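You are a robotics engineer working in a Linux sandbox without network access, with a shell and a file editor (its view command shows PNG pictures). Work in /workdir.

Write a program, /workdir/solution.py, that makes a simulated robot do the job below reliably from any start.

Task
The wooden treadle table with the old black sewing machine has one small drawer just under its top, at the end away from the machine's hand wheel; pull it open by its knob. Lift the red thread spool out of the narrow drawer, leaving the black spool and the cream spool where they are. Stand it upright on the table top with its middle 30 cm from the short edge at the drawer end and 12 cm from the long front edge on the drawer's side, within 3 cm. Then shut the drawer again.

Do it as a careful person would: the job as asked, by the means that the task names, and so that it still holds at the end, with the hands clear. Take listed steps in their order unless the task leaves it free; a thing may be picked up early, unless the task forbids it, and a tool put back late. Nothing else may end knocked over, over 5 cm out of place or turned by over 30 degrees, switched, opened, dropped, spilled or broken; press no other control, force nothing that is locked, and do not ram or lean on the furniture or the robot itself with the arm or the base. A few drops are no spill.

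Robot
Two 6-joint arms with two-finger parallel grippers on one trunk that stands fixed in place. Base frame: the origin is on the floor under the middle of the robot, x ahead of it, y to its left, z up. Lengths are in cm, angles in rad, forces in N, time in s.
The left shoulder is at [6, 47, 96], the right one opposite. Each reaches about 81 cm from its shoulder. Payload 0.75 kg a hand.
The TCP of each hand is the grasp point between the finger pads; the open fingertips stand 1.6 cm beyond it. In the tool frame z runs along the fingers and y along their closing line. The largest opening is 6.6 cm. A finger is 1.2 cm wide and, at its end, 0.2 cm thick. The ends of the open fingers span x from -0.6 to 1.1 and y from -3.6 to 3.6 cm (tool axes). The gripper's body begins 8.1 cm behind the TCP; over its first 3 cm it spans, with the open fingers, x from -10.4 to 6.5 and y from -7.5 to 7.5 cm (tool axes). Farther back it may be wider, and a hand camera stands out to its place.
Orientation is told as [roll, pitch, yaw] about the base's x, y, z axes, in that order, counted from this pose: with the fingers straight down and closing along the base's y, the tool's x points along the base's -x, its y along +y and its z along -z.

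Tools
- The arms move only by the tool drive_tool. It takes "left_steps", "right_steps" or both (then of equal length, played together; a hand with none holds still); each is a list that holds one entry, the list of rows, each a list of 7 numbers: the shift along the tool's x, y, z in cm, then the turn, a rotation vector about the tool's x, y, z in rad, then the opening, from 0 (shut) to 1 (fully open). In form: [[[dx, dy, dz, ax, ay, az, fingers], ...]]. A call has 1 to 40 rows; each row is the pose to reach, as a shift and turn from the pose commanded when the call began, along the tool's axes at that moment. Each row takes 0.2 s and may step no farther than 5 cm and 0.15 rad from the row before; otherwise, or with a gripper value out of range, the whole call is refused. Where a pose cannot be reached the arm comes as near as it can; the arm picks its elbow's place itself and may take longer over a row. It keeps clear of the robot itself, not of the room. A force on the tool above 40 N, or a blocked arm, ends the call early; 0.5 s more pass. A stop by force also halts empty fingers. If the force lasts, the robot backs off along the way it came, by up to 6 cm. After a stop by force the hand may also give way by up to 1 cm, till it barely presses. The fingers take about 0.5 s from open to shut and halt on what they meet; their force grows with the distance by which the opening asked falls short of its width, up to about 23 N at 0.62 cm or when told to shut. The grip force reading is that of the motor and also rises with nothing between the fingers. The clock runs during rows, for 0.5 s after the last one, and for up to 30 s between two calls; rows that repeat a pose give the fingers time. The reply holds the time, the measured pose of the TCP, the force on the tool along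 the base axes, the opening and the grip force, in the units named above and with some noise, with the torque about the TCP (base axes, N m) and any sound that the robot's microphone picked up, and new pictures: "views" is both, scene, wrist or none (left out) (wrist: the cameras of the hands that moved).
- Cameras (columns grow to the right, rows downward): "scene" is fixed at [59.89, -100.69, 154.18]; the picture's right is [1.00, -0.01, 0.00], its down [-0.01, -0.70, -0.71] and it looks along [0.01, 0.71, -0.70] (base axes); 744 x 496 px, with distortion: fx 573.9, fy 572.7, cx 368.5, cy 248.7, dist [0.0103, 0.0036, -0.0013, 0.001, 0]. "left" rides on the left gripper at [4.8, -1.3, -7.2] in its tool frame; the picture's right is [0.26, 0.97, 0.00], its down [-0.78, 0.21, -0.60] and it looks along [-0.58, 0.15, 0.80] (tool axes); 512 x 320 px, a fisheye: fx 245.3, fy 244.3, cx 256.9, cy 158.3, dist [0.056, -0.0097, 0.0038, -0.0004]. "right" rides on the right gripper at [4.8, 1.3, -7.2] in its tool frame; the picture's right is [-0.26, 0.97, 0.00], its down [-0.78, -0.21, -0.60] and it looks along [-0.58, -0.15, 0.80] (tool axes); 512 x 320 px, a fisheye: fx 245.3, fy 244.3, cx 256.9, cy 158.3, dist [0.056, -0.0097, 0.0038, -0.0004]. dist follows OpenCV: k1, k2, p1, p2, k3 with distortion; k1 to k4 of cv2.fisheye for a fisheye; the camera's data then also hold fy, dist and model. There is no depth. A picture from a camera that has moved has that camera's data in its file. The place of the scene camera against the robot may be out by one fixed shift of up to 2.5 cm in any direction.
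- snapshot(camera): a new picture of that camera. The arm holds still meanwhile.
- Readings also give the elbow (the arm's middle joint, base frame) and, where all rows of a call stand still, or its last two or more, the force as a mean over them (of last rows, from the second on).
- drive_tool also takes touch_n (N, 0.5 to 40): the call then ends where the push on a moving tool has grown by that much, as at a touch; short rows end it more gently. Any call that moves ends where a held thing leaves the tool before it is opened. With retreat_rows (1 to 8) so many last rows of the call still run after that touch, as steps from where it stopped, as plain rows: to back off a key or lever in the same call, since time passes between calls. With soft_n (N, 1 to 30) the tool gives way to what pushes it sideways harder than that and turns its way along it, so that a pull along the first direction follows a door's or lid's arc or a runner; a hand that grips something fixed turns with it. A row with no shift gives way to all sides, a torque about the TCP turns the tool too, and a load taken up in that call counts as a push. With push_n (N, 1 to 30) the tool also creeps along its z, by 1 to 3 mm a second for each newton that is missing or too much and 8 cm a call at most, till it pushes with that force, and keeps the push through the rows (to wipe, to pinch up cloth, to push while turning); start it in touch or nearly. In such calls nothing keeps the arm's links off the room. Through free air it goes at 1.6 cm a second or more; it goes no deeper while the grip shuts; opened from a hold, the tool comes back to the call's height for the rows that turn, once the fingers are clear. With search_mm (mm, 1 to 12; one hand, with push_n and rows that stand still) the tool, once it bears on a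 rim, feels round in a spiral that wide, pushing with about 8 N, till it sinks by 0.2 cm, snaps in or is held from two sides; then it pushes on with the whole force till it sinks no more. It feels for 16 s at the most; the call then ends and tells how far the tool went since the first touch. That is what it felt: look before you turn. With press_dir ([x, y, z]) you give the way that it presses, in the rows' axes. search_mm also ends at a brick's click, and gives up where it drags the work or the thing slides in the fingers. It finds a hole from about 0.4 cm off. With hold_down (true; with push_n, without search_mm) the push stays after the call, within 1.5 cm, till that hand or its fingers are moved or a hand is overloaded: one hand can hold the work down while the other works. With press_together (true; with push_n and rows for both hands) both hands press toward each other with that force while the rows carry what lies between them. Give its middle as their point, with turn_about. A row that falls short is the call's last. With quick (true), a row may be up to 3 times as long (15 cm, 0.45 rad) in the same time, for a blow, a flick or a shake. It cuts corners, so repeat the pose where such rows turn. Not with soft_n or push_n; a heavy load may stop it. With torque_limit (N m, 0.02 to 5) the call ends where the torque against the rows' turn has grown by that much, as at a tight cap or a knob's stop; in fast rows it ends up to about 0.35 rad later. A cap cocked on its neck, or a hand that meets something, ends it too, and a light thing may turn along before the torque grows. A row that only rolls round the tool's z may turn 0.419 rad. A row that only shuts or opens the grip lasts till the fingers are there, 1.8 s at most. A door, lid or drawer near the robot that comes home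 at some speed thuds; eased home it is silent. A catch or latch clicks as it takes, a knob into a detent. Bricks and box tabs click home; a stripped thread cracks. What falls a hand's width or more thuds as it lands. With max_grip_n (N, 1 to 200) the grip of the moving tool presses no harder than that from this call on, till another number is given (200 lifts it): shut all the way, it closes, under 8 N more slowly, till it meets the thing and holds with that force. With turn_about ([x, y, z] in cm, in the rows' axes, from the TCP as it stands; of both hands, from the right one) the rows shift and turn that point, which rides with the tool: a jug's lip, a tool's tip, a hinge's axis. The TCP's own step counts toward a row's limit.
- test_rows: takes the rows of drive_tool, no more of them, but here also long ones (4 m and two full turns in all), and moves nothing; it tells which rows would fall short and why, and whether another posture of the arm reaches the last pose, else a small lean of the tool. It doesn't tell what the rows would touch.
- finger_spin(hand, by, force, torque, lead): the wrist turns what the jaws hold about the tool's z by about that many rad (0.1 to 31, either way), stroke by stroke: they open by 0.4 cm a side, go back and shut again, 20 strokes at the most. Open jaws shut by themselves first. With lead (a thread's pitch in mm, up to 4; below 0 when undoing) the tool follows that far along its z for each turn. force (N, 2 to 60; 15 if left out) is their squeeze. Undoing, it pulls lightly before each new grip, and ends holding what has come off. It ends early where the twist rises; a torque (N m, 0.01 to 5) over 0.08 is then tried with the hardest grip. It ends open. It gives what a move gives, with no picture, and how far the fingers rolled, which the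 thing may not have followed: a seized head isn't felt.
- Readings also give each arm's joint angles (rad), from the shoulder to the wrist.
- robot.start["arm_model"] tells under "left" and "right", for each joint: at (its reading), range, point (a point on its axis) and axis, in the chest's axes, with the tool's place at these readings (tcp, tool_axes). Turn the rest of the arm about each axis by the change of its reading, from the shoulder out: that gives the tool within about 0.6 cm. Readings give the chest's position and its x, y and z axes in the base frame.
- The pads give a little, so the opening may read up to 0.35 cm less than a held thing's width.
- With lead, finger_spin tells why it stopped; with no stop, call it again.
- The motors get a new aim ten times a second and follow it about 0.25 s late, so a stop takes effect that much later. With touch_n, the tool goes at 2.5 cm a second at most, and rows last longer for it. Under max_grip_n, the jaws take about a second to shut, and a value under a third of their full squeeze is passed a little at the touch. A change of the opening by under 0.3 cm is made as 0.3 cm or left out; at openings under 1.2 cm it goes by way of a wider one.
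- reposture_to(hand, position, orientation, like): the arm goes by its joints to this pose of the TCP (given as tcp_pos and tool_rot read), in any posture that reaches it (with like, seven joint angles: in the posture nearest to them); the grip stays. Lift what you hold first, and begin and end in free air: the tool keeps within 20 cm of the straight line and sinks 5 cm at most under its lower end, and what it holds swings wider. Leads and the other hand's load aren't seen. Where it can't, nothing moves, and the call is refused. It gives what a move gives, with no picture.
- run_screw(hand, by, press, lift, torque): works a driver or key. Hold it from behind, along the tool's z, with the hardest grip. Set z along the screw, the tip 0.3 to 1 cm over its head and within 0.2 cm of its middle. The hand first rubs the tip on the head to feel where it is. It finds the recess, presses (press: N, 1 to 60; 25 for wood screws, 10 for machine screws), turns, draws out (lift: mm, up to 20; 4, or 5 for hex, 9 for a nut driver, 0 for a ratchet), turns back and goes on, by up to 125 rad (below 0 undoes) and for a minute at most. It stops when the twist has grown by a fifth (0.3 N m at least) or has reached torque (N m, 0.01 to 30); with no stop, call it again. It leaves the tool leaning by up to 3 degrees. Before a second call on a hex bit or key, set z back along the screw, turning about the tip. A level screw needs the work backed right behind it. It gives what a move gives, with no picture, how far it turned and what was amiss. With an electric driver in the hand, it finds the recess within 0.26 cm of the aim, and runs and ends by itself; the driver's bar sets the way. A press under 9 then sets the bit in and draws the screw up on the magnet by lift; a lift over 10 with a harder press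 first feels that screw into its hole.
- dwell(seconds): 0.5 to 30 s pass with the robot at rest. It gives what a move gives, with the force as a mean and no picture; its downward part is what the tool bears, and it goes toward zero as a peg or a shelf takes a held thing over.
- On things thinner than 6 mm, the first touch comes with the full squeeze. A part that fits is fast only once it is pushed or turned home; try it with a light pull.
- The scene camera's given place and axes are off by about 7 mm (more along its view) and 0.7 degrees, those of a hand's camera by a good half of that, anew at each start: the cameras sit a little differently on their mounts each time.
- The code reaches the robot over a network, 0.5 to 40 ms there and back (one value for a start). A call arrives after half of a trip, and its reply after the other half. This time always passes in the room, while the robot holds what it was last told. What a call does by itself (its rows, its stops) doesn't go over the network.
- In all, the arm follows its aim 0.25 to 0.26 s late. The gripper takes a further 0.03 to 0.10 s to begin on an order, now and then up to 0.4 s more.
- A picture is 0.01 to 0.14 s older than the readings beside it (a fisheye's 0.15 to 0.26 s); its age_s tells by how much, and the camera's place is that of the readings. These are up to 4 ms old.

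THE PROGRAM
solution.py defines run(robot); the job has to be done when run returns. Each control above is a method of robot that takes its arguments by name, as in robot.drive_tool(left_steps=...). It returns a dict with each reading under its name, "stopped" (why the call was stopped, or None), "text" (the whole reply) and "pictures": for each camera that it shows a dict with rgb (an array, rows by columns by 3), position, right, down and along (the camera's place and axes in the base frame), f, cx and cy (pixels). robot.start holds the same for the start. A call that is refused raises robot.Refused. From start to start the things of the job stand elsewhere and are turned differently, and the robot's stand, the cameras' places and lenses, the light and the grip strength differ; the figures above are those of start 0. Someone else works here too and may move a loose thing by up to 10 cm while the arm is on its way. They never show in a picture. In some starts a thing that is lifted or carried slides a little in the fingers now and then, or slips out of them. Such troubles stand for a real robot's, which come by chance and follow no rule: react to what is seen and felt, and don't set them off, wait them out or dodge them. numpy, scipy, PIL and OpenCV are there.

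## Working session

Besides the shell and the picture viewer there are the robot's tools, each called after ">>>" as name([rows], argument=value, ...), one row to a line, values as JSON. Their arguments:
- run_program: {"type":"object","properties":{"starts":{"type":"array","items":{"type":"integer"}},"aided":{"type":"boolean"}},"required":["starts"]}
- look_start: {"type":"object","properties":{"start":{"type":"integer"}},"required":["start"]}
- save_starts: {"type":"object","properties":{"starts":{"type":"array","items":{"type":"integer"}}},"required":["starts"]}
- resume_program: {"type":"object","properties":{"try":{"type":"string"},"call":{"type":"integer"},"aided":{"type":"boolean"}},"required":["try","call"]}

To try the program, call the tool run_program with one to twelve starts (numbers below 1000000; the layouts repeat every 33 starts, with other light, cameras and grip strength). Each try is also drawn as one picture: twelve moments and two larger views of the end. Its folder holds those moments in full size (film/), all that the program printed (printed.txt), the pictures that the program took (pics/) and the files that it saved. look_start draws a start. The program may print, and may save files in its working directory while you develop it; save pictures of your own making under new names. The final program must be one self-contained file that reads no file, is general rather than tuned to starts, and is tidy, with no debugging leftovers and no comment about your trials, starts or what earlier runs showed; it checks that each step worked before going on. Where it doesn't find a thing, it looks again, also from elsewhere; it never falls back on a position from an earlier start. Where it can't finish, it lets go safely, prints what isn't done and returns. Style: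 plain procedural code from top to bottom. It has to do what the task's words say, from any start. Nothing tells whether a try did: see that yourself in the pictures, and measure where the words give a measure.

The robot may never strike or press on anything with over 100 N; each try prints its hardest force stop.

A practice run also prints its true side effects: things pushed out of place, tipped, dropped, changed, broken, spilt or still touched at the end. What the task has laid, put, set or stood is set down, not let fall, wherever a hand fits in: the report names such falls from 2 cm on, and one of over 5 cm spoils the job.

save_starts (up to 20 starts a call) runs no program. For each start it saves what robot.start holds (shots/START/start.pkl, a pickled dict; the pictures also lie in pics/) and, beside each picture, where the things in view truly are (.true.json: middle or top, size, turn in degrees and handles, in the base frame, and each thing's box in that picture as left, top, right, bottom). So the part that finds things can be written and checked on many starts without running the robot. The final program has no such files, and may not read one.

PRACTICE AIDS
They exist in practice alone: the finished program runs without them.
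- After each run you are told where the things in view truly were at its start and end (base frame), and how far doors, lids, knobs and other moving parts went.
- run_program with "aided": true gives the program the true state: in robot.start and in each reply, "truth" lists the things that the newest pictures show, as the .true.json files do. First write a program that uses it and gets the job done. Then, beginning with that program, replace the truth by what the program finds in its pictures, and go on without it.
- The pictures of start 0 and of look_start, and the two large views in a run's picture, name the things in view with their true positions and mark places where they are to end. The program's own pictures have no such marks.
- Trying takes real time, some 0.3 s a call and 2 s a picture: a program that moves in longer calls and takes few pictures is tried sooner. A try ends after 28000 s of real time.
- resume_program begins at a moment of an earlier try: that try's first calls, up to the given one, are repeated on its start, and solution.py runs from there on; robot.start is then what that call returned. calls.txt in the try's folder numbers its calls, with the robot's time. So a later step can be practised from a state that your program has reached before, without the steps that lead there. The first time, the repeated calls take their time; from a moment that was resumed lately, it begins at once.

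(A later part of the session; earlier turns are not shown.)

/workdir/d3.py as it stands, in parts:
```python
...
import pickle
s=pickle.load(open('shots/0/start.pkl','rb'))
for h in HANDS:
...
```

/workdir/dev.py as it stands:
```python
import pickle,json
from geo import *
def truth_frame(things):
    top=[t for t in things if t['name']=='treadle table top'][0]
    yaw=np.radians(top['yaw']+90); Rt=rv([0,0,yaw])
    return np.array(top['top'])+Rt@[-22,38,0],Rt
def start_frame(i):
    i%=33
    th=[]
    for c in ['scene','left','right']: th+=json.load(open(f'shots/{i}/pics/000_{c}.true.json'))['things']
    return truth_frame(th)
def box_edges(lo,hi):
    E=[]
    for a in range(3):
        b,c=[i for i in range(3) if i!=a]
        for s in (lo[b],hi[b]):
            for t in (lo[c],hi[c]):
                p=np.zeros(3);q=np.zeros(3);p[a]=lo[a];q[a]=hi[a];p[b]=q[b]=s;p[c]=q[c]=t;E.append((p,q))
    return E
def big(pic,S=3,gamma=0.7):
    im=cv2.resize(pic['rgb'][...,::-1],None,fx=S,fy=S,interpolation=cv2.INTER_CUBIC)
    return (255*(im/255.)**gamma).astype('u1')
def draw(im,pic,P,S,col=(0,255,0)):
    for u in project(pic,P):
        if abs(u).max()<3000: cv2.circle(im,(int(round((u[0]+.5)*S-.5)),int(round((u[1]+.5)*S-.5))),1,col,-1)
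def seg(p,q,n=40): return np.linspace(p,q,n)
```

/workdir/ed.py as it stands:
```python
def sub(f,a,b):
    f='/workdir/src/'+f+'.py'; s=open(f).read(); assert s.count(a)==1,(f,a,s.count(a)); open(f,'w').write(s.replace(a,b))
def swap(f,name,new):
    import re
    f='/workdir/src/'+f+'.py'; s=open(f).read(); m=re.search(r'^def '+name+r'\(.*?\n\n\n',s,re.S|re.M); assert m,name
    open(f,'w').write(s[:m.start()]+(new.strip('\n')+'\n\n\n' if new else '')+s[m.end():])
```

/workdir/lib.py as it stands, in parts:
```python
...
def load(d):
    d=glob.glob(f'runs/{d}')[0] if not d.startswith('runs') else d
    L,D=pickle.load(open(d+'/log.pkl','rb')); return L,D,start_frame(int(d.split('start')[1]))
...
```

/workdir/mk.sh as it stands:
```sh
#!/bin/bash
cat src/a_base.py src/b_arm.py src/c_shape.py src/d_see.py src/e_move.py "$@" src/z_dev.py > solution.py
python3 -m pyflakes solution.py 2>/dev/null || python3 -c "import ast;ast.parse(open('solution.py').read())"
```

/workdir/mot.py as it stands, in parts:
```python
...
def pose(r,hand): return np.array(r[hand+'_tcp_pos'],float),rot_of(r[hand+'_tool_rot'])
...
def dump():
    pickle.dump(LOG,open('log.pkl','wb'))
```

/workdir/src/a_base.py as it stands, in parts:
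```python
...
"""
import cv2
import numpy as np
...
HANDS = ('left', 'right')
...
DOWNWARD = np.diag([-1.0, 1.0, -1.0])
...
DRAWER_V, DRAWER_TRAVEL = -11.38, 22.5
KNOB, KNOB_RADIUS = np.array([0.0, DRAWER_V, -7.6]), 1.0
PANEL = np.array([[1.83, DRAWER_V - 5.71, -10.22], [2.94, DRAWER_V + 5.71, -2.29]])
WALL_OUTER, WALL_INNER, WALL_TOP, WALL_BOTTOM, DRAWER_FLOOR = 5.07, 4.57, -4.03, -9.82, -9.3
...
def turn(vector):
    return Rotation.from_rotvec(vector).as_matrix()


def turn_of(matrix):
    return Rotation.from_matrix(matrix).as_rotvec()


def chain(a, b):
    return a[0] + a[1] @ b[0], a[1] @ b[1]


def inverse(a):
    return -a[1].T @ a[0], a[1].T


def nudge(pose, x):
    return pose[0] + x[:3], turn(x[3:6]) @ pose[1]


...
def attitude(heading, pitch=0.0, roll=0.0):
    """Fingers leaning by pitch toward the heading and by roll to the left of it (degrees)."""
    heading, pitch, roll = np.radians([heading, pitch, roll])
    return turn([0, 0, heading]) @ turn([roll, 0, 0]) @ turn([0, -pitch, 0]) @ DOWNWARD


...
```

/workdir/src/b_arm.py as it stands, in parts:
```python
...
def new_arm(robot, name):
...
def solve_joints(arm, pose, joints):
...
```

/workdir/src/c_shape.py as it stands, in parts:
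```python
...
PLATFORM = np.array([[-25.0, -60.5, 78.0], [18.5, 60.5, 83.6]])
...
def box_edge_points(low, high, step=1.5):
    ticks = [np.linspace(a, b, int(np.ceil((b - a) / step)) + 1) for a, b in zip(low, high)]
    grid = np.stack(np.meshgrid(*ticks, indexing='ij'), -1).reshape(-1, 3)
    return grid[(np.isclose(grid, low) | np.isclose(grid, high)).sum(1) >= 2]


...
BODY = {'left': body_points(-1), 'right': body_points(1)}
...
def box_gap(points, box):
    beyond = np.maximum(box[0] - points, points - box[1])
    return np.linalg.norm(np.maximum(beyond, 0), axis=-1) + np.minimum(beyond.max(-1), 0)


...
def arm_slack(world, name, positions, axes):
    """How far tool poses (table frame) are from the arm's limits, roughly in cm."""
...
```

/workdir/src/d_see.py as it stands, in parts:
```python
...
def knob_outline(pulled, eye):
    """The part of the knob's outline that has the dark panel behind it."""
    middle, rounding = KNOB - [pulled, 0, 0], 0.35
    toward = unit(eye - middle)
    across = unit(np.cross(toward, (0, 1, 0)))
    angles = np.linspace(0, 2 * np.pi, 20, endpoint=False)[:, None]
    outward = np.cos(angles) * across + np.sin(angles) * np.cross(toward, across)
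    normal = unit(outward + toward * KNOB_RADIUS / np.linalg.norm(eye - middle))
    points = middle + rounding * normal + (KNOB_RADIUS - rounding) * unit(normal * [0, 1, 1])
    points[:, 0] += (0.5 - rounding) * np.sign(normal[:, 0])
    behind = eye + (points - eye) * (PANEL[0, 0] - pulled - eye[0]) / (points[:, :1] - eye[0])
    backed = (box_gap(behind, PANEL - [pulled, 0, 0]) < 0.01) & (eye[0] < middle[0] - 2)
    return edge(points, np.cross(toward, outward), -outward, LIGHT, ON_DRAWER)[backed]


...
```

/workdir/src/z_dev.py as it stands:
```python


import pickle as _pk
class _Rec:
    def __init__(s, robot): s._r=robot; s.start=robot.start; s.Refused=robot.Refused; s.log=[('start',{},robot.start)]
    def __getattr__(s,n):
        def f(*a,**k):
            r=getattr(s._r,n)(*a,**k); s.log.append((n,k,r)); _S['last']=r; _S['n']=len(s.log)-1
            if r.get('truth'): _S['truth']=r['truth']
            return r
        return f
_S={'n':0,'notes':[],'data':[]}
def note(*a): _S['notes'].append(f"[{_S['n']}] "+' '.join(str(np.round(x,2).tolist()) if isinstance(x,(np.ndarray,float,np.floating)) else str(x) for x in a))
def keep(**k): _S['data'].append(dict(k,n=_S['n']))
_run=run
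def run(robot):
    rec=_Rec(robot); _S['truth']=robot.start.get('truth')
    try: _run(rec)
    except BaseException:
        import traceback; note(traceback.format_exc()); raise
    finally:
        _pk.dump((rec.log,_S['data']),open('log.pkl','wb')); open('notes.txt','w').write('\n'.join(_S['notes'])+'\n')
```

```bash
cd /workdir && python3 - <<'EOF'
from ed import *
sub('a_base',"np.array([0.0, DRAWER_V, -7.6]), 1.0","np.array([-0.2, DRAWER_V, -7.45]), 1.1")
sub('a_base',"[[1.83, DRAWER_V - 5.71, -10.22], [2.94, DRAWER_V + 5.71, -2.29]]","[[1.86, DRAWER_V - 5.72, -10.35], [2.8, DRAWER_V + 5.72, -2.3]]")
sub('d_see',"KNOB - [pulled, 0, 0], 0.35","KNOB - [pulled, 0, 0], 0.4")
EOF
cat > d7.py <<'EOF'
from lib import *
V=pickle.load(open('looks.pkl','rb')); last=None
for w in V:
    k=w['k']; st=int(w['name'].split('start')[1]); s=pickle.load(open(f'shots/{st}/start.pkl','rb'))
    arm={'model':s['arm_model'][k['hand']],'chest':(np.array(s['chest position']),np.array(s['chest axes']).T)}
    true=chain(chain(w['T'],w['eye']),inverse(k['mount']))
    q0=solve_joints(arm,k['read'],k['joints'])[0]; q1=solve_joints(arm,true,q0)[0]
    loc=chain(inverse(k['read']),true)
    if last!=(w['name'],k['hand']): last=(w['name'],k['hand']); print(last)
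    print(f"{k['n']:3d} sh{w['share']:.2f} sd{w['sd'][:3].max():.2f} q",q0,' dq',np.degrees(q1-q0).round(1),' dp',(true[0]-k['read'][0]).round(1),'tool rot',np.degrees(turn_of(loc[1])).round(1))
EOF
python3 d7.py
```

```text
('009_start5', 'right')
  5 sh0.89 sd0.20 q [ 0.92  0.56  1.22 -0.1   1.24  0.6 ]  dq [ 0.1 -2.   2.3  1.4 -2.1  2.2]  dp [-0.6  0.2  0.6] tool rot [-2.1 -0.7  2.6]
  7 sh0.72 sd0.18 q [ 1.06  0.96  1.44 -1.37  0.48  1.84]  dq [-0.6 -0.5 -1.9 12.2 -1.2 -8.2]  dp [-0.2  0.3  0.2] tool rot [-0.8  3.8  4.1]
 20 sh0.80 sd0.08 q [ 0.74  0.78  1.89  1.91  0.52 -1.3 ]  dq [ 0.5 -1.   1.7  3.6 -0.9  0.1]  dp [-0.2 -0.3  0.2] tool rot [ 0.6 -1.1  3.2]
 23 sh0.79 sd0.08 q [ 0.74  0.83  1.86  1.97  0.57 -1.37]  dq [ 0.5 -1.   1.8  3.7 -0.7  0.2]  dp [-0.2 -0.3  0.2] tool rot [ 0.7 -1.2  3.3]
 36 sh0.96 sd0.10 q [ 1.06  0.66  1.47 -0.26  0.79  0.83]  dq [ 0.4 -1.4  1.8  0.9 -2.1  3. ]  dp [-0.7  0.3  0.5] tool rot [-1.9 -0.6  3.2]
 38 sh0.90 sd0.36 q [ 1.09  0.82  1.59 -1.37  0.51  1.86]  dq [ 1.2 -1.8  2.9 -1.1 -0.9  6.2]  dp [-1.6 -0.   0.2] tool rot [-1.4  0.6  3.9]
('009_start8', 'left')
  5 sh0.87 sd0.30 q [ 0.91  0.68  1.   -0.09  1.32  0.5 ]  dq [-1.3 -0.9  1.1  3.3  0.6 -0.4]  dp [-0.3  0.6  0.1] tool rot [ 2.2  2.3 -1.7]
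  7 sh0.74 sd0.11 q [ 1.    0.9   1.62 -1.73  0.48  2.06]  dq [ -2.3  -1.2  -0.9  13.7  -1.5 -11.3]  dp [1.1 1.7 0.2] tool rot [-1.9  4.7 -3.5]
 10 sh0.73 sd0.11 q [ 1.02  0.9   1.63 -1.8   0.46  2.12]  dq [ -1.8  -1.   -0.9  13.2  -0.8 -10.3]  dp [1.1 1.6 0.2] tool rot [-2.6  4.  -3.6]
 22 sh0.93 sd0.05 q [ 0.94  0.53  2.05 -2.59  0.14  3.04]  dq [-1.3 -0.3  0.8  3.9  1.4 -0.9]  dp [1.1 1.2 0.1] tool rot [-1.7 -1.2 -4. ]
 25 sh0.95 sd0.05 q [ 0.93  0.52  2.04 -2.2   0.08  2.64]  dq [-1.7 -0.5  0.7 -2.5  0.4  4.9]  dp [1.  1.1 0.2] tool rot [-1.  -0.6 -3.8]
 28 sh0.96 sd0.05 q [ 0.93  0.52  2.05 -2.28  0.11  2.74]  dq [-1.4 -0.5  0.7  4.2  1.  -1. ]  dp [1.  1.2 0.2] tool rot [-1.7 -0.8 -4.2]
 39 sh0.96 sd0.06 q [ 0.93  0.49  2.03 -2.04  0.08  2.48]  dq [-1.4 -0.5  0.6  6.3  0.7 -2.5]  dp [1.  1.3 0.1] tool rot [-1.7 -0.4 -4.9]
 42 sh0.96 sd0.05 q [ 0.93  0.52  2.02 -1.98  0.09  2.41]  dq [-1.4 -0.5  0.6  5.5  0.8 -1.9]  dp [1.  1.2 0.1] tool rot [-1.8 -0.4 -4.6]
 45 sh0.96 sd0.05 q [ 0.93  0.52  2.03 -2.06  0.08  2.49]  dq [-1.5 -0.5  0.6  4.6  0.7 -1.2]  dp [1.  1.2 0.1] tool rot [-1.6 -0.5 -4.5]
 56 sh0.96 sd0.06 q [ 0.93  0.48  2.02 -1.85  0.09  2.29]  dq [-1.4 -0.6  0.7  4.9  0.7 -1.1]  dp [0.9 1.3 0.1] tool rot [-1.7 -0.3 -4.8]
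 59 sh0.95 sd0.06 q [ 0.94  0.52  2.03 -1.73  0.11  2.17]  dq [-1.4 -0.5  0.5  6.   0.7 -3.2]  dp [0.9 1.2 0.1] tool rot [-1.7 -0.1 -3.9]
 62 sh0.95 sd0.05 q [ 0.93  0.52  2.02 -1.93  0.09  2.38]  dq [-1.5 -0.5  0.6  2.7  0.6  0. ]  dp [1.  1.2 0.1] tool rot [-1.5 -0.4 -3.9]
 73 sh0.82 sd0.10 q [ 1.28  0.86  1.17 -0.82  1.34  1.11]  dq [-1.1 -0.6  1.3  2.9  0.5 -0. ]  dp [-0.1  1.3 -0.6] tool rot [-0.1  3.7 -0.9]
 75 sh0.95 sd0.40 q [ 1.36  1.22  0.59 -1.12  1.72  0.99]  dq [-1.3 -1.9  3.8  4.2 -0.3  1. ]  dp [ 0.2  1.4 -1. ] tool rot [1.  4.5 0.7]
('010_start10', 'right')
  5 sh0.92 sd0.17 q [ 0.93  0.59  1.17 -0.11  1.26  0.59]  dq [ 1.  -0.7  0.4 -2.4  0.1  0.6]  dp [-0.2  0.   0.5] tool rot [ 1.6 -1.4 -1.1]
  7 sh0.72 sd0.17 q [ 1.03  0.93  1.5  -1.5   0.39  2.11]  dq [  0.1   0.3  -4.9  21.6   0.3 -22.2]  dp [-0.1  1.2  0.5] tool rot [ 0.5  4.2 -0.6]
 10 sh0.78 sd0.15 q [ 1.03  0.92  1.56 -1.65  0.43  2.25]  dq [  1.9   0.3  -4.3  16.4   1.9 -16.4]  dp [-0.8  1.4  0.6] tool rot [ 2.   2.3 -1.2]
 21 sh0.82 sd0.14 q [ 1.17  0.78  1.91 -1.94  0.52  2.73]  dq [ 1.3 -1.6 -1.   6.9 -2.8 -7.9]  dp [-1.2  1.1  0.8] tool rot [-0.8  2.4 -1.5]
 23 sh0.69 sd0.10 q [ 0.71  0.81  1.91  2.03  0.58 -1.37]  dq [ 1.6 -0.7  0.6 -2.2 -0.8  1. ]  dp [-1.4  0.5  0. ] tool rot [ 0.6  2.  -1.9]
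 36 sh0.89 sd0.05 q [ 0.89  0.7   2.33  2.59  0.8  -1.83]  dq [ 2.3 -0.6  0.3 -0.5 -0.9  0.4]  dp [-1.6  0.6  0.1] tool rot [-0.   2.1 -1.6]
 38 sh0.81 sd0.04 q [ 0.87  0.7   2.33  2.56  0.77 -1.84]  dq [ 2.2 -0.7  0.3 -0.9 -0.9  0.6]  dp [-1.6  0.6  0.1] tool rot [-0.1  2.2 -1.6]
 49 sh0.78 sd0.05 q [ 0.89  0.71  2.33  2.62  0.78 -1.85]  dq [ 2.4 -0.7  0.3 -0.4 -1.1  0.3]  dp [-1.6  0.6  0.1] tool rot [ 0.1  2.1 -1.6]
 51 sh0.76 sd0.05 q [ 0.87  0.72  2.33  2.57  0.78 -1.84]  dq [ 1.8 -0.5  0.1 -2.  -0.7  1.2]  dp [-1.5  0.6  0.1] tool rot [-0.5  2.6 -1.6]
 63 sh0.73 sd0.07 q [ 0.9   0.71  2.34  2.64  0.78 -1.88]  dq [ 1.8 -0.5  0.1 -2.  -0.8  1.1]  dp [-1.6  0.6  0.1] tool rot [-0.4  2.6 -1.7]
 65 sh0.89 sd0.10 q [ 1.04  0.65  1.52 -0.26  0.78  0.92]  dq [ 1.5 -0.1 -0.1 -2.8  0.2  1.2]  dp [-0.5  0.5  0.3] tool rot [ 0.8 -1.6 -2.1]
 67 sh0.90 sd0.29 q [ 1.08  0.82  1.58 -1.32  0.5   1.91]  dq [ 2.  -1.   1.6 -2.4  0.4  1.9]  dp [-1.7  0.7  0.4] tool rot [-1.1 -0.7 -1.9]
('010_start7', 'left')
  5 sh0.92 sd0.24 q [ 1.02  0.79  0.8  -0.18  1.54  1.39]  dq [ 0.6 -1.2  2.2  0.2 -1.9  1.2]  dp [-0.5 -0.3 -0. ] tool rot [ 1.   0.  -0.5]
  7 sh0.71 sd0.15 q [ 1.1   0.99  1.39 -1.09  0.87  2.29]  dq [-1.4 -2.5  3.3  2.1 -5.  -1.1]  dp [-0.2  0.3 -0. ] tool rot [ 1.3  4.3 -0.8]
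 10 sh0.71 sd0.13 q [ 1.12  1.    1.35 -1.11  0.92  2.3 ]  dq [-1.3 -1.1  0.5  4.2 -2.5 -2.2]  dp [ 0.1  0.2 -0.2] tool rot [-0.7  3.9 -1.8]
 21 sh0.86 sd0.12 q [ 1.26  1.02  1.37 -1.07  1.01  2.38]  dq [ 0.1 -1.   1.3  1.8 -1.4 -0.1]  dp [-0.7  0.  -0.1] tool rot [-0.2  2.1 -0.6]
 23 sh0.79 sd0.07 q [ 1.08  1.01  1.06 -0.43  1.14  1.6 ]  dq [ 0.2 -0.6  1.5  0.  -1.5  1.4]  dp [-0.3 -0.1 -0.2] tool rot [ 0.7  0.2 -0.9]
 34 sh0.84 sd0.05 q [ 1.29  1.02  1.07 -0.38  1.23  1.77]  dq [ 0.4 -0.2  0.9  0.3 -1.2  1.3]  dp [-0.4 -0.1 -0.3] tool rot [ 0.6  0.4 -0.8]
('010_start7', 'right')
 37 sh0.98 sd0.14 q [ 1.01  0.77  0.83 -0.11  1.42  0.65]  dq [-1.2  0.  -0.3  2.6  2.5 -2.2]  dp [-0.2 -0.9 -0. ] tool rot [-0.6  3.3 -0.6]
 40 sh0.84 sd0.05 q [ 0.97  0.75  2.06  2.55  0.58 -1.74]  dq [-1.5 -0.3 -0.2  2.2  2.8 -1.3]  dp [1.7 0.2 1.1] tool rot [-2.4 -3.1  1.3]
 43 sh0.74 sd0.07 q [ 0.95  0.78  2.01  2.3   0.51 -1.52]  dq [-1.8 -0.3 -0.4  0.8  2.6 -0.1]  dp [1.5 0.3 1.1] tool rot [-2.8 -1.9  1.5]
 56 sh0.62 sd0.07 q [ 1.06  0.83  2.06  2.6   0.56 -1.73]  dq [-3.5  1.7 -1.  -2.3  7.1  1.4]  dp [1.9 0.5 0.7] tool rot [-5.9 -1.8  2.1]
('010_start8', 'left')
  5 sh0.87 sd0.30 q [ 0.91  0.69  1.   -0.09  1.33  0.49]  dq [-1.3 -0.9  0.9  3.2  0.9 -0.3]  dp [-0.3  0.6  0.2] tool rot [ 2.1  2.3 -1.7]
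  7 sh0.72 sd0.10 q [ 1.    0.9   1.62 -1.73  0.47  2.07]  dq [ -2.2  -1.2  -1.   14.5  -1.3 -12. ]  dp [1.  1.7 0.2] tool rot [-2.1  4.8 -3.5]
 21 sh0.81 sd0.09 q [ 1.17  0.87  1.97 -2.13  0.62  2.65]  dq [-1.3 -0.4  1.1  3.   1.1  0.4]  dp [1.  1.8 0.1] tool rot [-3.3  0.5 -3.3]
 25 sh0.52 sd0.07 q [ 0.62  0.76  2.04 -1.34 -0.7   1.72]  dq [-2.5 -0.6 -1.3 -3.   0.   4.8]  dp [1.9 0.8 0.6] tool rot [-0.3 -1.2 -3. ]
 38 sh0.56 sd0.05 q [ 0.72  0.72  2.42 -0.82 -0.86  1.18]  dq [-1.2 -2.1  0.8  2.6  3.4  0.9]  dp [1.5 1.  0.2] tool rot [-3.6 -2.3 -2.8]
('010_start9', 'left')
  5 sh0.92 sd0.25 q [ 1.    0.56  1.2  -0.1   1.24  0.58]  dq [ 0.4  0.4 -0.7 -1.9  2.   1.4]  dp [-0.   0.5  0. ] tool rot [-2.4  0.4 -0.4]
  7 sh0.84 sd0.13 q [ 0.95  0.86  1.7  -1.94  0.35  2.37]  dq [ -0.4   0.6  -3.9  16.3  -1.2 -17.1]  dp [ 0.9 -0.5  0.2] tool rot [-1.4  2.1  0.4]
 18 sh0.81 sd0.13 q [ 1.07  0.78  2.   -2.17  0.54  2.72]  dq [ 0.1 -0.8 -0.1  0.5 -0.6 -1.3]  dp [-0.  -0.3  0.6] tool rot [ 0.5 -0.   0.6]
 20 sh0.59 sd0.19 q [ 0.57  0.83  1.9   1.92  0.66 -1.45]  dq [-0.8  0.4  0.9 -1.3  3.8 -4.9]  dp [-0.9  0.1  0.2] tool rot [3.  1.4 4.6]
 23 sh0.53 sd0.12 q [ 0.59  0.82  1.89  1.94  0.61 -1.38]  dq [-0.8  1.  -0.4 -0.8  4.1 -4.1]  dp [-0.3 -0.3  0.2] tool rot [3.5 1.  3.9]
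 26 sh0.90 sd0.17 q [ 0.94  0.58  1.15 -0.08  1.3   0.59]  dq [ 0.4 -0.1  0.5 -2.   0.6  1.2]  dp [ 0.   0.5 -0.1] tool rot [-2.1 -0.3 -0.3]
 28 sh0.72 sd0.07 q [ 0.62  0.77  1.82  1.53  0.53 -1.09]  dq [ 0.6 -0.1 -0.2 -2.7  0.2  2.8]  dp [-0.6 -0.3 -0. ] tool rot [-0.2  1.5  0.1]
 30 sh0.69 sd0.06 q [ 0.62  0.77  1.83  1.56  0.49 -1.11]  dq [ 0.5  0.2 -0.3 -2.6  0.7  2.8]  dp [-0.7 -0.3 -0.1] tool rot [0.3 1.6 0. ]
 42 sh0.82 sd0.03 q [ 0.75  0.56  2.42  2.37  0.59 -1.9 ]  dq [ 0.  -0.1 -0.2 -2.9  0.6  2.2]  dp [-0.5 -0.3  0.2] tool rot [1.2 1.1 0.3]
 44 sh0.97 sd0.09 q [ 0.95  0.53  1.7  -0.24  0.67  0.71]  dq [ 0.5  0.  -0.1 -2.   1.7  1.4]  dp [-0.1  0.4 -0. ] tool rot [-1.9  0.4  0.6]
 46 sh0.89 sd0.21 q [ 0.98  0.73  1.79 -1.85  0.37  2.29]  dq [ 0.6 -1.   1.9 -2.2  1.   2.9]  dp [-0.6  0.3  0.2] tool rot [-0.1 -0.5 -0.1]
```

```bash
cd /workdir && cat > e3.py <<'EOF'
def run(robot):
    import pickle
    arm=new_arm(robot,'right'); rng=np.random.default_rng(0); out=[]
    w={'table':(np.zeros(3),np.eye(3))}
    while len(out)<260:
        R=attitude(rng.uniform(-40,80),rng.uniform(-10,65),rng.uniform(-50,50)*(rng.random()<.6))
        if rng.random()<.3: R=R@turn([0,0,rng.choice([-1,1])*np.pi/2])
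        p=np.array([44,rng.uniform(-20,10),rng.uniform(67,78)])
        if arm_slack(w,'right',p[None],R[None])[0]<1: continue
        poses=[(p-[0.7*i,0,0],R) for i in range(38)]
        rows=[]
        for c in poses:
            s,a=chain(inverse(arm['command']),c); rows.append([*s.tolist(),*turn_of(a).tolist(),1.0])
        r=robot.test_rows(right_steps=[rows])
        out.append((p,R,r['text']))
    pickle.dump(out,open('probe.pkl','wb'))
EOF
./mk.sh e3.py
```

```text
(no output)
```

>>> run_program(starts=[0], aided=true)

```text
start 0: the program ran to its end; ended at 3 s after 261 calls; force stops 0; side effects: none; picture: runs/011_start0/film.png
truly, at the start (base frame, cm): treadle table drawer middle [59.1, 5.8, 68.4], slid to 0.0 (shut 0.0, open 22.5); treadle table top top [75.5, -16.5, 76.0], turned -70.0 degrees
truly, at the end (base frame, cm): treadle table drawer middle [59.1, 5.8, 68.4], slid to 0.0 (shut 0.0, open 22.5); treadle table top top [75.5, -16.5, 76.0], turned -70.0 degrees
truly, parts that move: treadle table drawer slides from 0 (shut) to 225 (open) mm: 0 at the start, 0 to 0 on the way, 0 at the end
```

```bash
cd /workdir && cat > src/b_arm.py <<'EOF'
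# ---------------------------------------------------------------- the arms

SHOULDER = {'left': np.array([6.0, 47.0, 96.0]), 'right': np.array([6.0, -47.0, 96.0])}
UPPER_ARM, ELBOW_BEND, FOREARM, HAND_LENGTH = 30.585, 0.196, 30.0, 20.0
JOINT_SIGNS = {'left': np.array([-1, 1, 1, -1, 1, -1]), 'right': np.ones(6)}
LINK_TO_TOOL = np.array([[0.0, 0, 1], [0, 1, 0], [-1, 0, 0]])
FULL_OPENING = 6.6
# How far each joint trails its command when it falls (first row) and rises, in rad.
USUAL_LAG = np.array([[-0.003, -0.027, -0.009, -0.003, -0.004, -0.003],
                      [0.003, 0.008, 0.007, 0.003, 0.004, 0.003]])


class Unfinished(Exception):
    """A step of the job that could not be done."""


def forward(name, joints):
    """The tool's pose in the base frame for joint angles (or rows of them)."""
    joints = np.asarray(joints)
    upper = joints[..., 1] + ELBOW_BEND - np.pi / 2
    lower = upper + joints[..., 2] - ELBOW_BEND
    upper_arm = Rotation.from_euler('ZY', np.stack([joints[..., 0], upper], -1)).as_matrix()
    forearm = Rotation.from_euler('ZY', np.stack([joints[..., 0], lower], -1)).as_matrix()
    axes = forearm @ Rotation.from_euler('XYX', joints[..., 3:]).as_matrix() @ LINK_TO_TOOL
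    return SHOULDER[name] + UPPER_ARM * upper_arm[..., 0] + FOREARM * forearm[..., 0] + HAND_LENGTH * axes[..., 2], axes


def joints_for(name, pose):
    """Joint angles for a tool pose (or rows of them) in the base frame, and the reach to spare."""
    wrist = pose[0] - HAND_LENGTH * pose[1][..., 2] - SHOULDER[name]
    span = np.linalg.norm(wrist, axis=-1)
    reach = np.clip(span, 5, UPPER_ARM + FOREARM - 0.3)
    bearing, dip = np.arctan2(wrist[..., 1], wrist[..., 0]), -np.arcsin(wrist[..., 2] / span)
    upper = dip - np.arccos((UPPER_ARM**2 + reach**2 - FOREARM**2) / (2 * UPPER_ARM * reach))
    lower = dip + np.arccos((FOREARM**2 + reach**2 - UPPER_ARM**2) / (2 * FOREARM * reach))
    forearm = Rotation.from_euler('ZY', np.stack([bearing, lower], -1)).as_matrix()
    hand = Rotation.from_matrix(np.swapaxes(forearm, -1, -2) @ pose[1] @ LINK_TO_TOOL.T).as_euler('XYX')
    arm = np.stack([bearing, upper - ELBOW_BEND + np.pi / 2, lower - upper + ELBOW_BEND], -1)
    return np.concatenate([arm, hand], -1), UPPER_ARM + FOREARM - span


def take_readings(arm, reply):
    name = arm['name']
    axes = Rotation.from_euler('xyz', reply[name + '_tool_rot']).as_matrix() @ DOWNWARD
    arm['read'] = np.array(reply[name + '_tcp_pos'], float), axes
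    arm['joints'] = np.delete(reply[name + '_joint angles'], 2) * JOINT_SIGNS[name]
    arm['width'] = reply[name + '_gripper_width']
    arm['force'] = np.array(reply[name + '_ft_force'], float)  # DEV


def anchor(robot, arm, reply):
    """Rows count from the commanded pose, so make that a known one: the pose read in this reply."""
    name = arm['name']
    take_readings(arm, reply)
    arm['command'], arm['lead'] = arm['read'], np.zeros(6)
    with suppress(robot.Refused):
        take_readings(arm, robot.reposture_to(hand=name, position=reply[name + '_tcp_pos'],
                                              orientation=reply[name + '_tool_rot'],
                                              like=reply[name + '_joint angles']))


def difference(a, b):
    return np.r_[a[0] - b[0], turn_of(a[1] @ b[1].T)]


def between(a, b, step=3.0, swing=0.09):
    """Poses along the straight way from a to b, without a."""
    way = difference(b, a)
    count = int(max(1, np.ceil(np.linalg.norm(way[:3]) / step), np.ceil(np.linalg.norm(way[3:]) / swing)))
    return [nudge(a, way * (i + 1) / count) for i in range(count)]


def send(robot, arm, commands, **options):
    """One call through these commanded poses. Returns why it ended short of them, or None."""
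    rows = []
    for command in commands:
        shift, axes = chain(inverse(arm['command']), command)
        rows.append([*shift.tolist(), *turn_of(axes).tolist(), arm['opening'] / FULL_OPENING])
    reply = robot.drive_tool(**{arm['name'] + '_steps': [rows]}, **options)
    take_readings(arm, reply)
    arm['command'] = commands[-1]
    short = [text for key, text in reply.items() if 'out of reach' in key]
    if reply['stopped']:
        arm['command'], arm['lead'] = arm['read'], np.zeros(6)
    elif short:
        note('SHORT', short)  # DEV
        anchor(robot, arm, reply)
    return reply['stopped'] or (short[0] if short else None)


def follow(robot, arm, path, free=True, **options):
    """Lead the joints' readings through these rows of angles, commanding each joint ahead by its lag.

    Returns why the move was stopped, or None. Moves in free air update the lags.
    """
    joints, run_up, commands = arm['joints'], np.zeros(6), []
    for after in path:
        change, joints = after - joints, after
        run_up = np.where(change * run_up > 0, run_up + change, change)
        arm['lead'] = np.where(abs(run_up) > 0.001, np.where(run_up > 0, arm['lag'][1], arm['lag'][0]), arm['lead'])
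        last = commands[-1] if commands else arm['command']
        commands += between(last, forward(arm['name'], joints + arm['lead']), 4.8, 0.14)
    commands.append(commands[-1])
    for first in range(0, len(commands), 40):
        stopped = send(robot, arm, commands[first:first + 40], **options)
        if stopped:
            return stopped
    short = joints - arm['joints']
    if free and abs(short).max() < 0.05:
        for j in np.flatnonzero(abs(run_up) > 0.001):
            side = int(run_up[j] > 0)
            arm['lag'][side, j] = np.clip(arm['lag'][side, j] + 0.8 * short[j],
                                          USUAL_LAG[side, j] - 0.03, USUAL_LAG[side, j] + 0.03)
    return None


EOF
sed -i 's/^import cv2/from contextlib import suppress\n\nimport cv2/' src/a_base.py
cat > d8.py <<'EOF'
from lib import *
import re
s=pickle.load(open('shots/0/start.pkl','rb'))
L,D,T=load('010_start9')
for r in (s,L[42][2],L[7][2]):
  for h in HANDS:
    a={'name':h}; take_readings(a,r); print(difference(forward(h,a['joints']),a['read']),(joints_for(h,a['read'])[0]-a['joints'])*1000)
P=pickle.load(open('runs/011_start0/probe.pkl','rb')); lim=[]
for p,R,t in P:
    m=re.search(r"row (\d+): ([^;)]*)",t)
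    if m and 'body' in m[2] and int(m[1])>2: lim.append((p-[0.7*(int(m[1])-1.5),0,0],R))
print(len(lim),P[0][2][:400])
pos=np.array([l[0] for l in lim]); R=np.array([l[1] for l in lim]); q=joints_for('right',(pos,R))[0]
W=pos-20*R[...,2]; lower=q[:,1]-np.pi/2+q[:,2]; f=Rotation.from_euler('ZY',np.c_[q[:,0],lower]).as_matrix()[...,0]
def model(z):
    box=np.array([[-25,-60.5,78],[z[0],60.5,z[1]]])
    g=[box_gap(pos[:,None]+box_edge_points((-2.1,-7.6,-9.9),(2.1,7.6,-7.2))@R.swapaxes(1,2),box).min(1)-z[2]]
    g+=[box_gap(pos-k*R[...,2],box)-z[3+i] for i,k in enumerate((11,14,17,20))]
    g+=[box_gap(W-k*f,box)-z[7+i] for i,k in enumerate((4,8))]
    g+=[box_gap(pos[:,None]+box_edge_points((-10.6,-2.3,-13.5),(-4.5,2.3,-9.2))@R.swapaxes(1,2),box).min(1)-z[9]]
    return np.array(g)
z0=np.array([18,83.3,.5,3,3,3,3,3,3,.5])
o=least_squares(lambda z:np.r_[model(z).min(0),0.3*(z-z0)],z0,loss='soft_l1'); g=model(o.x)
print(o.x,np.bincount(g.argmin(0)),np.percentile(g.min(0),[0,5,25,50,75,95,100]))
old=box_gap(pos[:,None]+BODY['right']@R.swapaxes(1,2),PLATFORM).min(1); print(np.percentile(old,[0,5,25,50,75,95,100]))
for i in np.argsort(-g.min(0))[:6]: print(g[:,i],pos[i],q[i])
EOF
python3 d8.py
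```

```text
[ 0.01  0.03 -0.04  0.    0.   -0.  ] [-0.57  0.35 -2.03  0.08  1.48 -2.54]
[ 0.05  0.02  0.03  0.   -0.    0.  ] [ 0.99 -0.28  1.24 -1.69  0.9   2.17]Traceback (most recent call last):
  File "/workdir/d8.py", line 7, in <module>
    a={'name':h}; take_readings(a,r); print(difference(forward(h,a['joints']),a['read']),(joints_for(h,a['read'])[0]-a['joints'])*1000)
                  ~~~~~~~~~~~~~^^^^^
  File "<string>", line 44, in take_readings
KeyError: 'left_tool_rot'
```

```bash
cd /workdir && sed -i 's/L\[42\]\[2\],L\[7\]\[2\]/L[37][2],L[6][2]/' d8.py && python3 d8.py | tail -16; python3 -c "
import pickle; L,D=pickle.load(open('runs/010_start9/log.pkl','rb')); print(L[7][2].keys())"
```

```text
[ 0.01  0.03 -0.04  0.    0.   -0.  ] [-0.57  0.35 -2.03  0.08  1.48 -2.54]
[ 0.05  0.02  0.03  0.   -0.    0.  ] [ 0.99 -0.28  1.24 -1.69  0.9   2.17]
[ 0.02 -0.03 -0.02 -0.   -0.   -0.  ] [ 0.04 -1.11  1.46 -0.69 -0.14 -0.29]
[-0.01 -0.02 -0.07 -0.   -0.    0.  ] [-0.05  0.31 -2.44  1.02  2.14  0.89]
[-0.01 -0.03 -0.08  0.    0.   -0.  ] [ 0.15 -2.08  2.21  2.83  1.58 -5.5 ]
[-0.01  0.04 -0.03  0.    0.    0.  ] [-0.89 -1.13  0.12 -0.62 -0.52  1.01]
231 right hand would fall short: row 12, 13, 14, 15, 16, 17, 18, 19, 20, 21, 22, 23, 24, 25, 26, 27, 28, 29, 30, 31, 32, 33, 34, 35, 36, 37, 38 (row 12: the arm would meet the robot's body; short by 0.9 cm and 0.0 rad; no clear posture reaches the last pose from here)
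[17.11 84.15  0.19  5.75  3.    3.6   2.75  2.86  4.2   0.09] [79 70  0 26 33  7  5 11] [-2.14 -0.87 -0.32 -0.01  0.35  0.91  2.33]
[-2.64 -1.85 -1.33 -1.   -0.55  0.34  1.49]
[ 2.33  3.31  8.34 10.3  13.85 15.08 15.6   7.98] [ 21.25 -14.04  77.22] [ 0.94  0.54  1.92  0.44  0.95 -0.45]
[ 4.12  1.69  5.81  7.25 10.51 12.15 13.02 11.31] [22.65 -9.97 74.29] [1.07 0.62 1.83 0.24 0.76 0.93]
[ 4.27  1.66  5.06  5.54  7.78  9.3  10.4  11.32] [22.65 -4.06 76.02] [ 0.96  0.62  2.08  1.84  0.6  -0.87]
[ 1.84  1.57  6.45  8.33 11.82 13.41 14.05  9.22] [21.95  0.43 77.34] [1.17 0.68 1.56 0.29 0.77 0.48]
[ 3.78  1.36  4.93  5.67  8.18  9.96 10.95 10.92] [24.05  5.83 77.13] [ 1.15  0.71  1.71  1.27  0.28 -0.26]
[ 4.77  1.25  4.18  4.84  7.69  9.42 10.34 11.36] [24.75 -3.52 72.39] [ 1.18  0.76  1.61 -0.05  0.71  1.22]
dict_keys(['stopped', 'text', 'taken', 'truth', 'pictures'])
```

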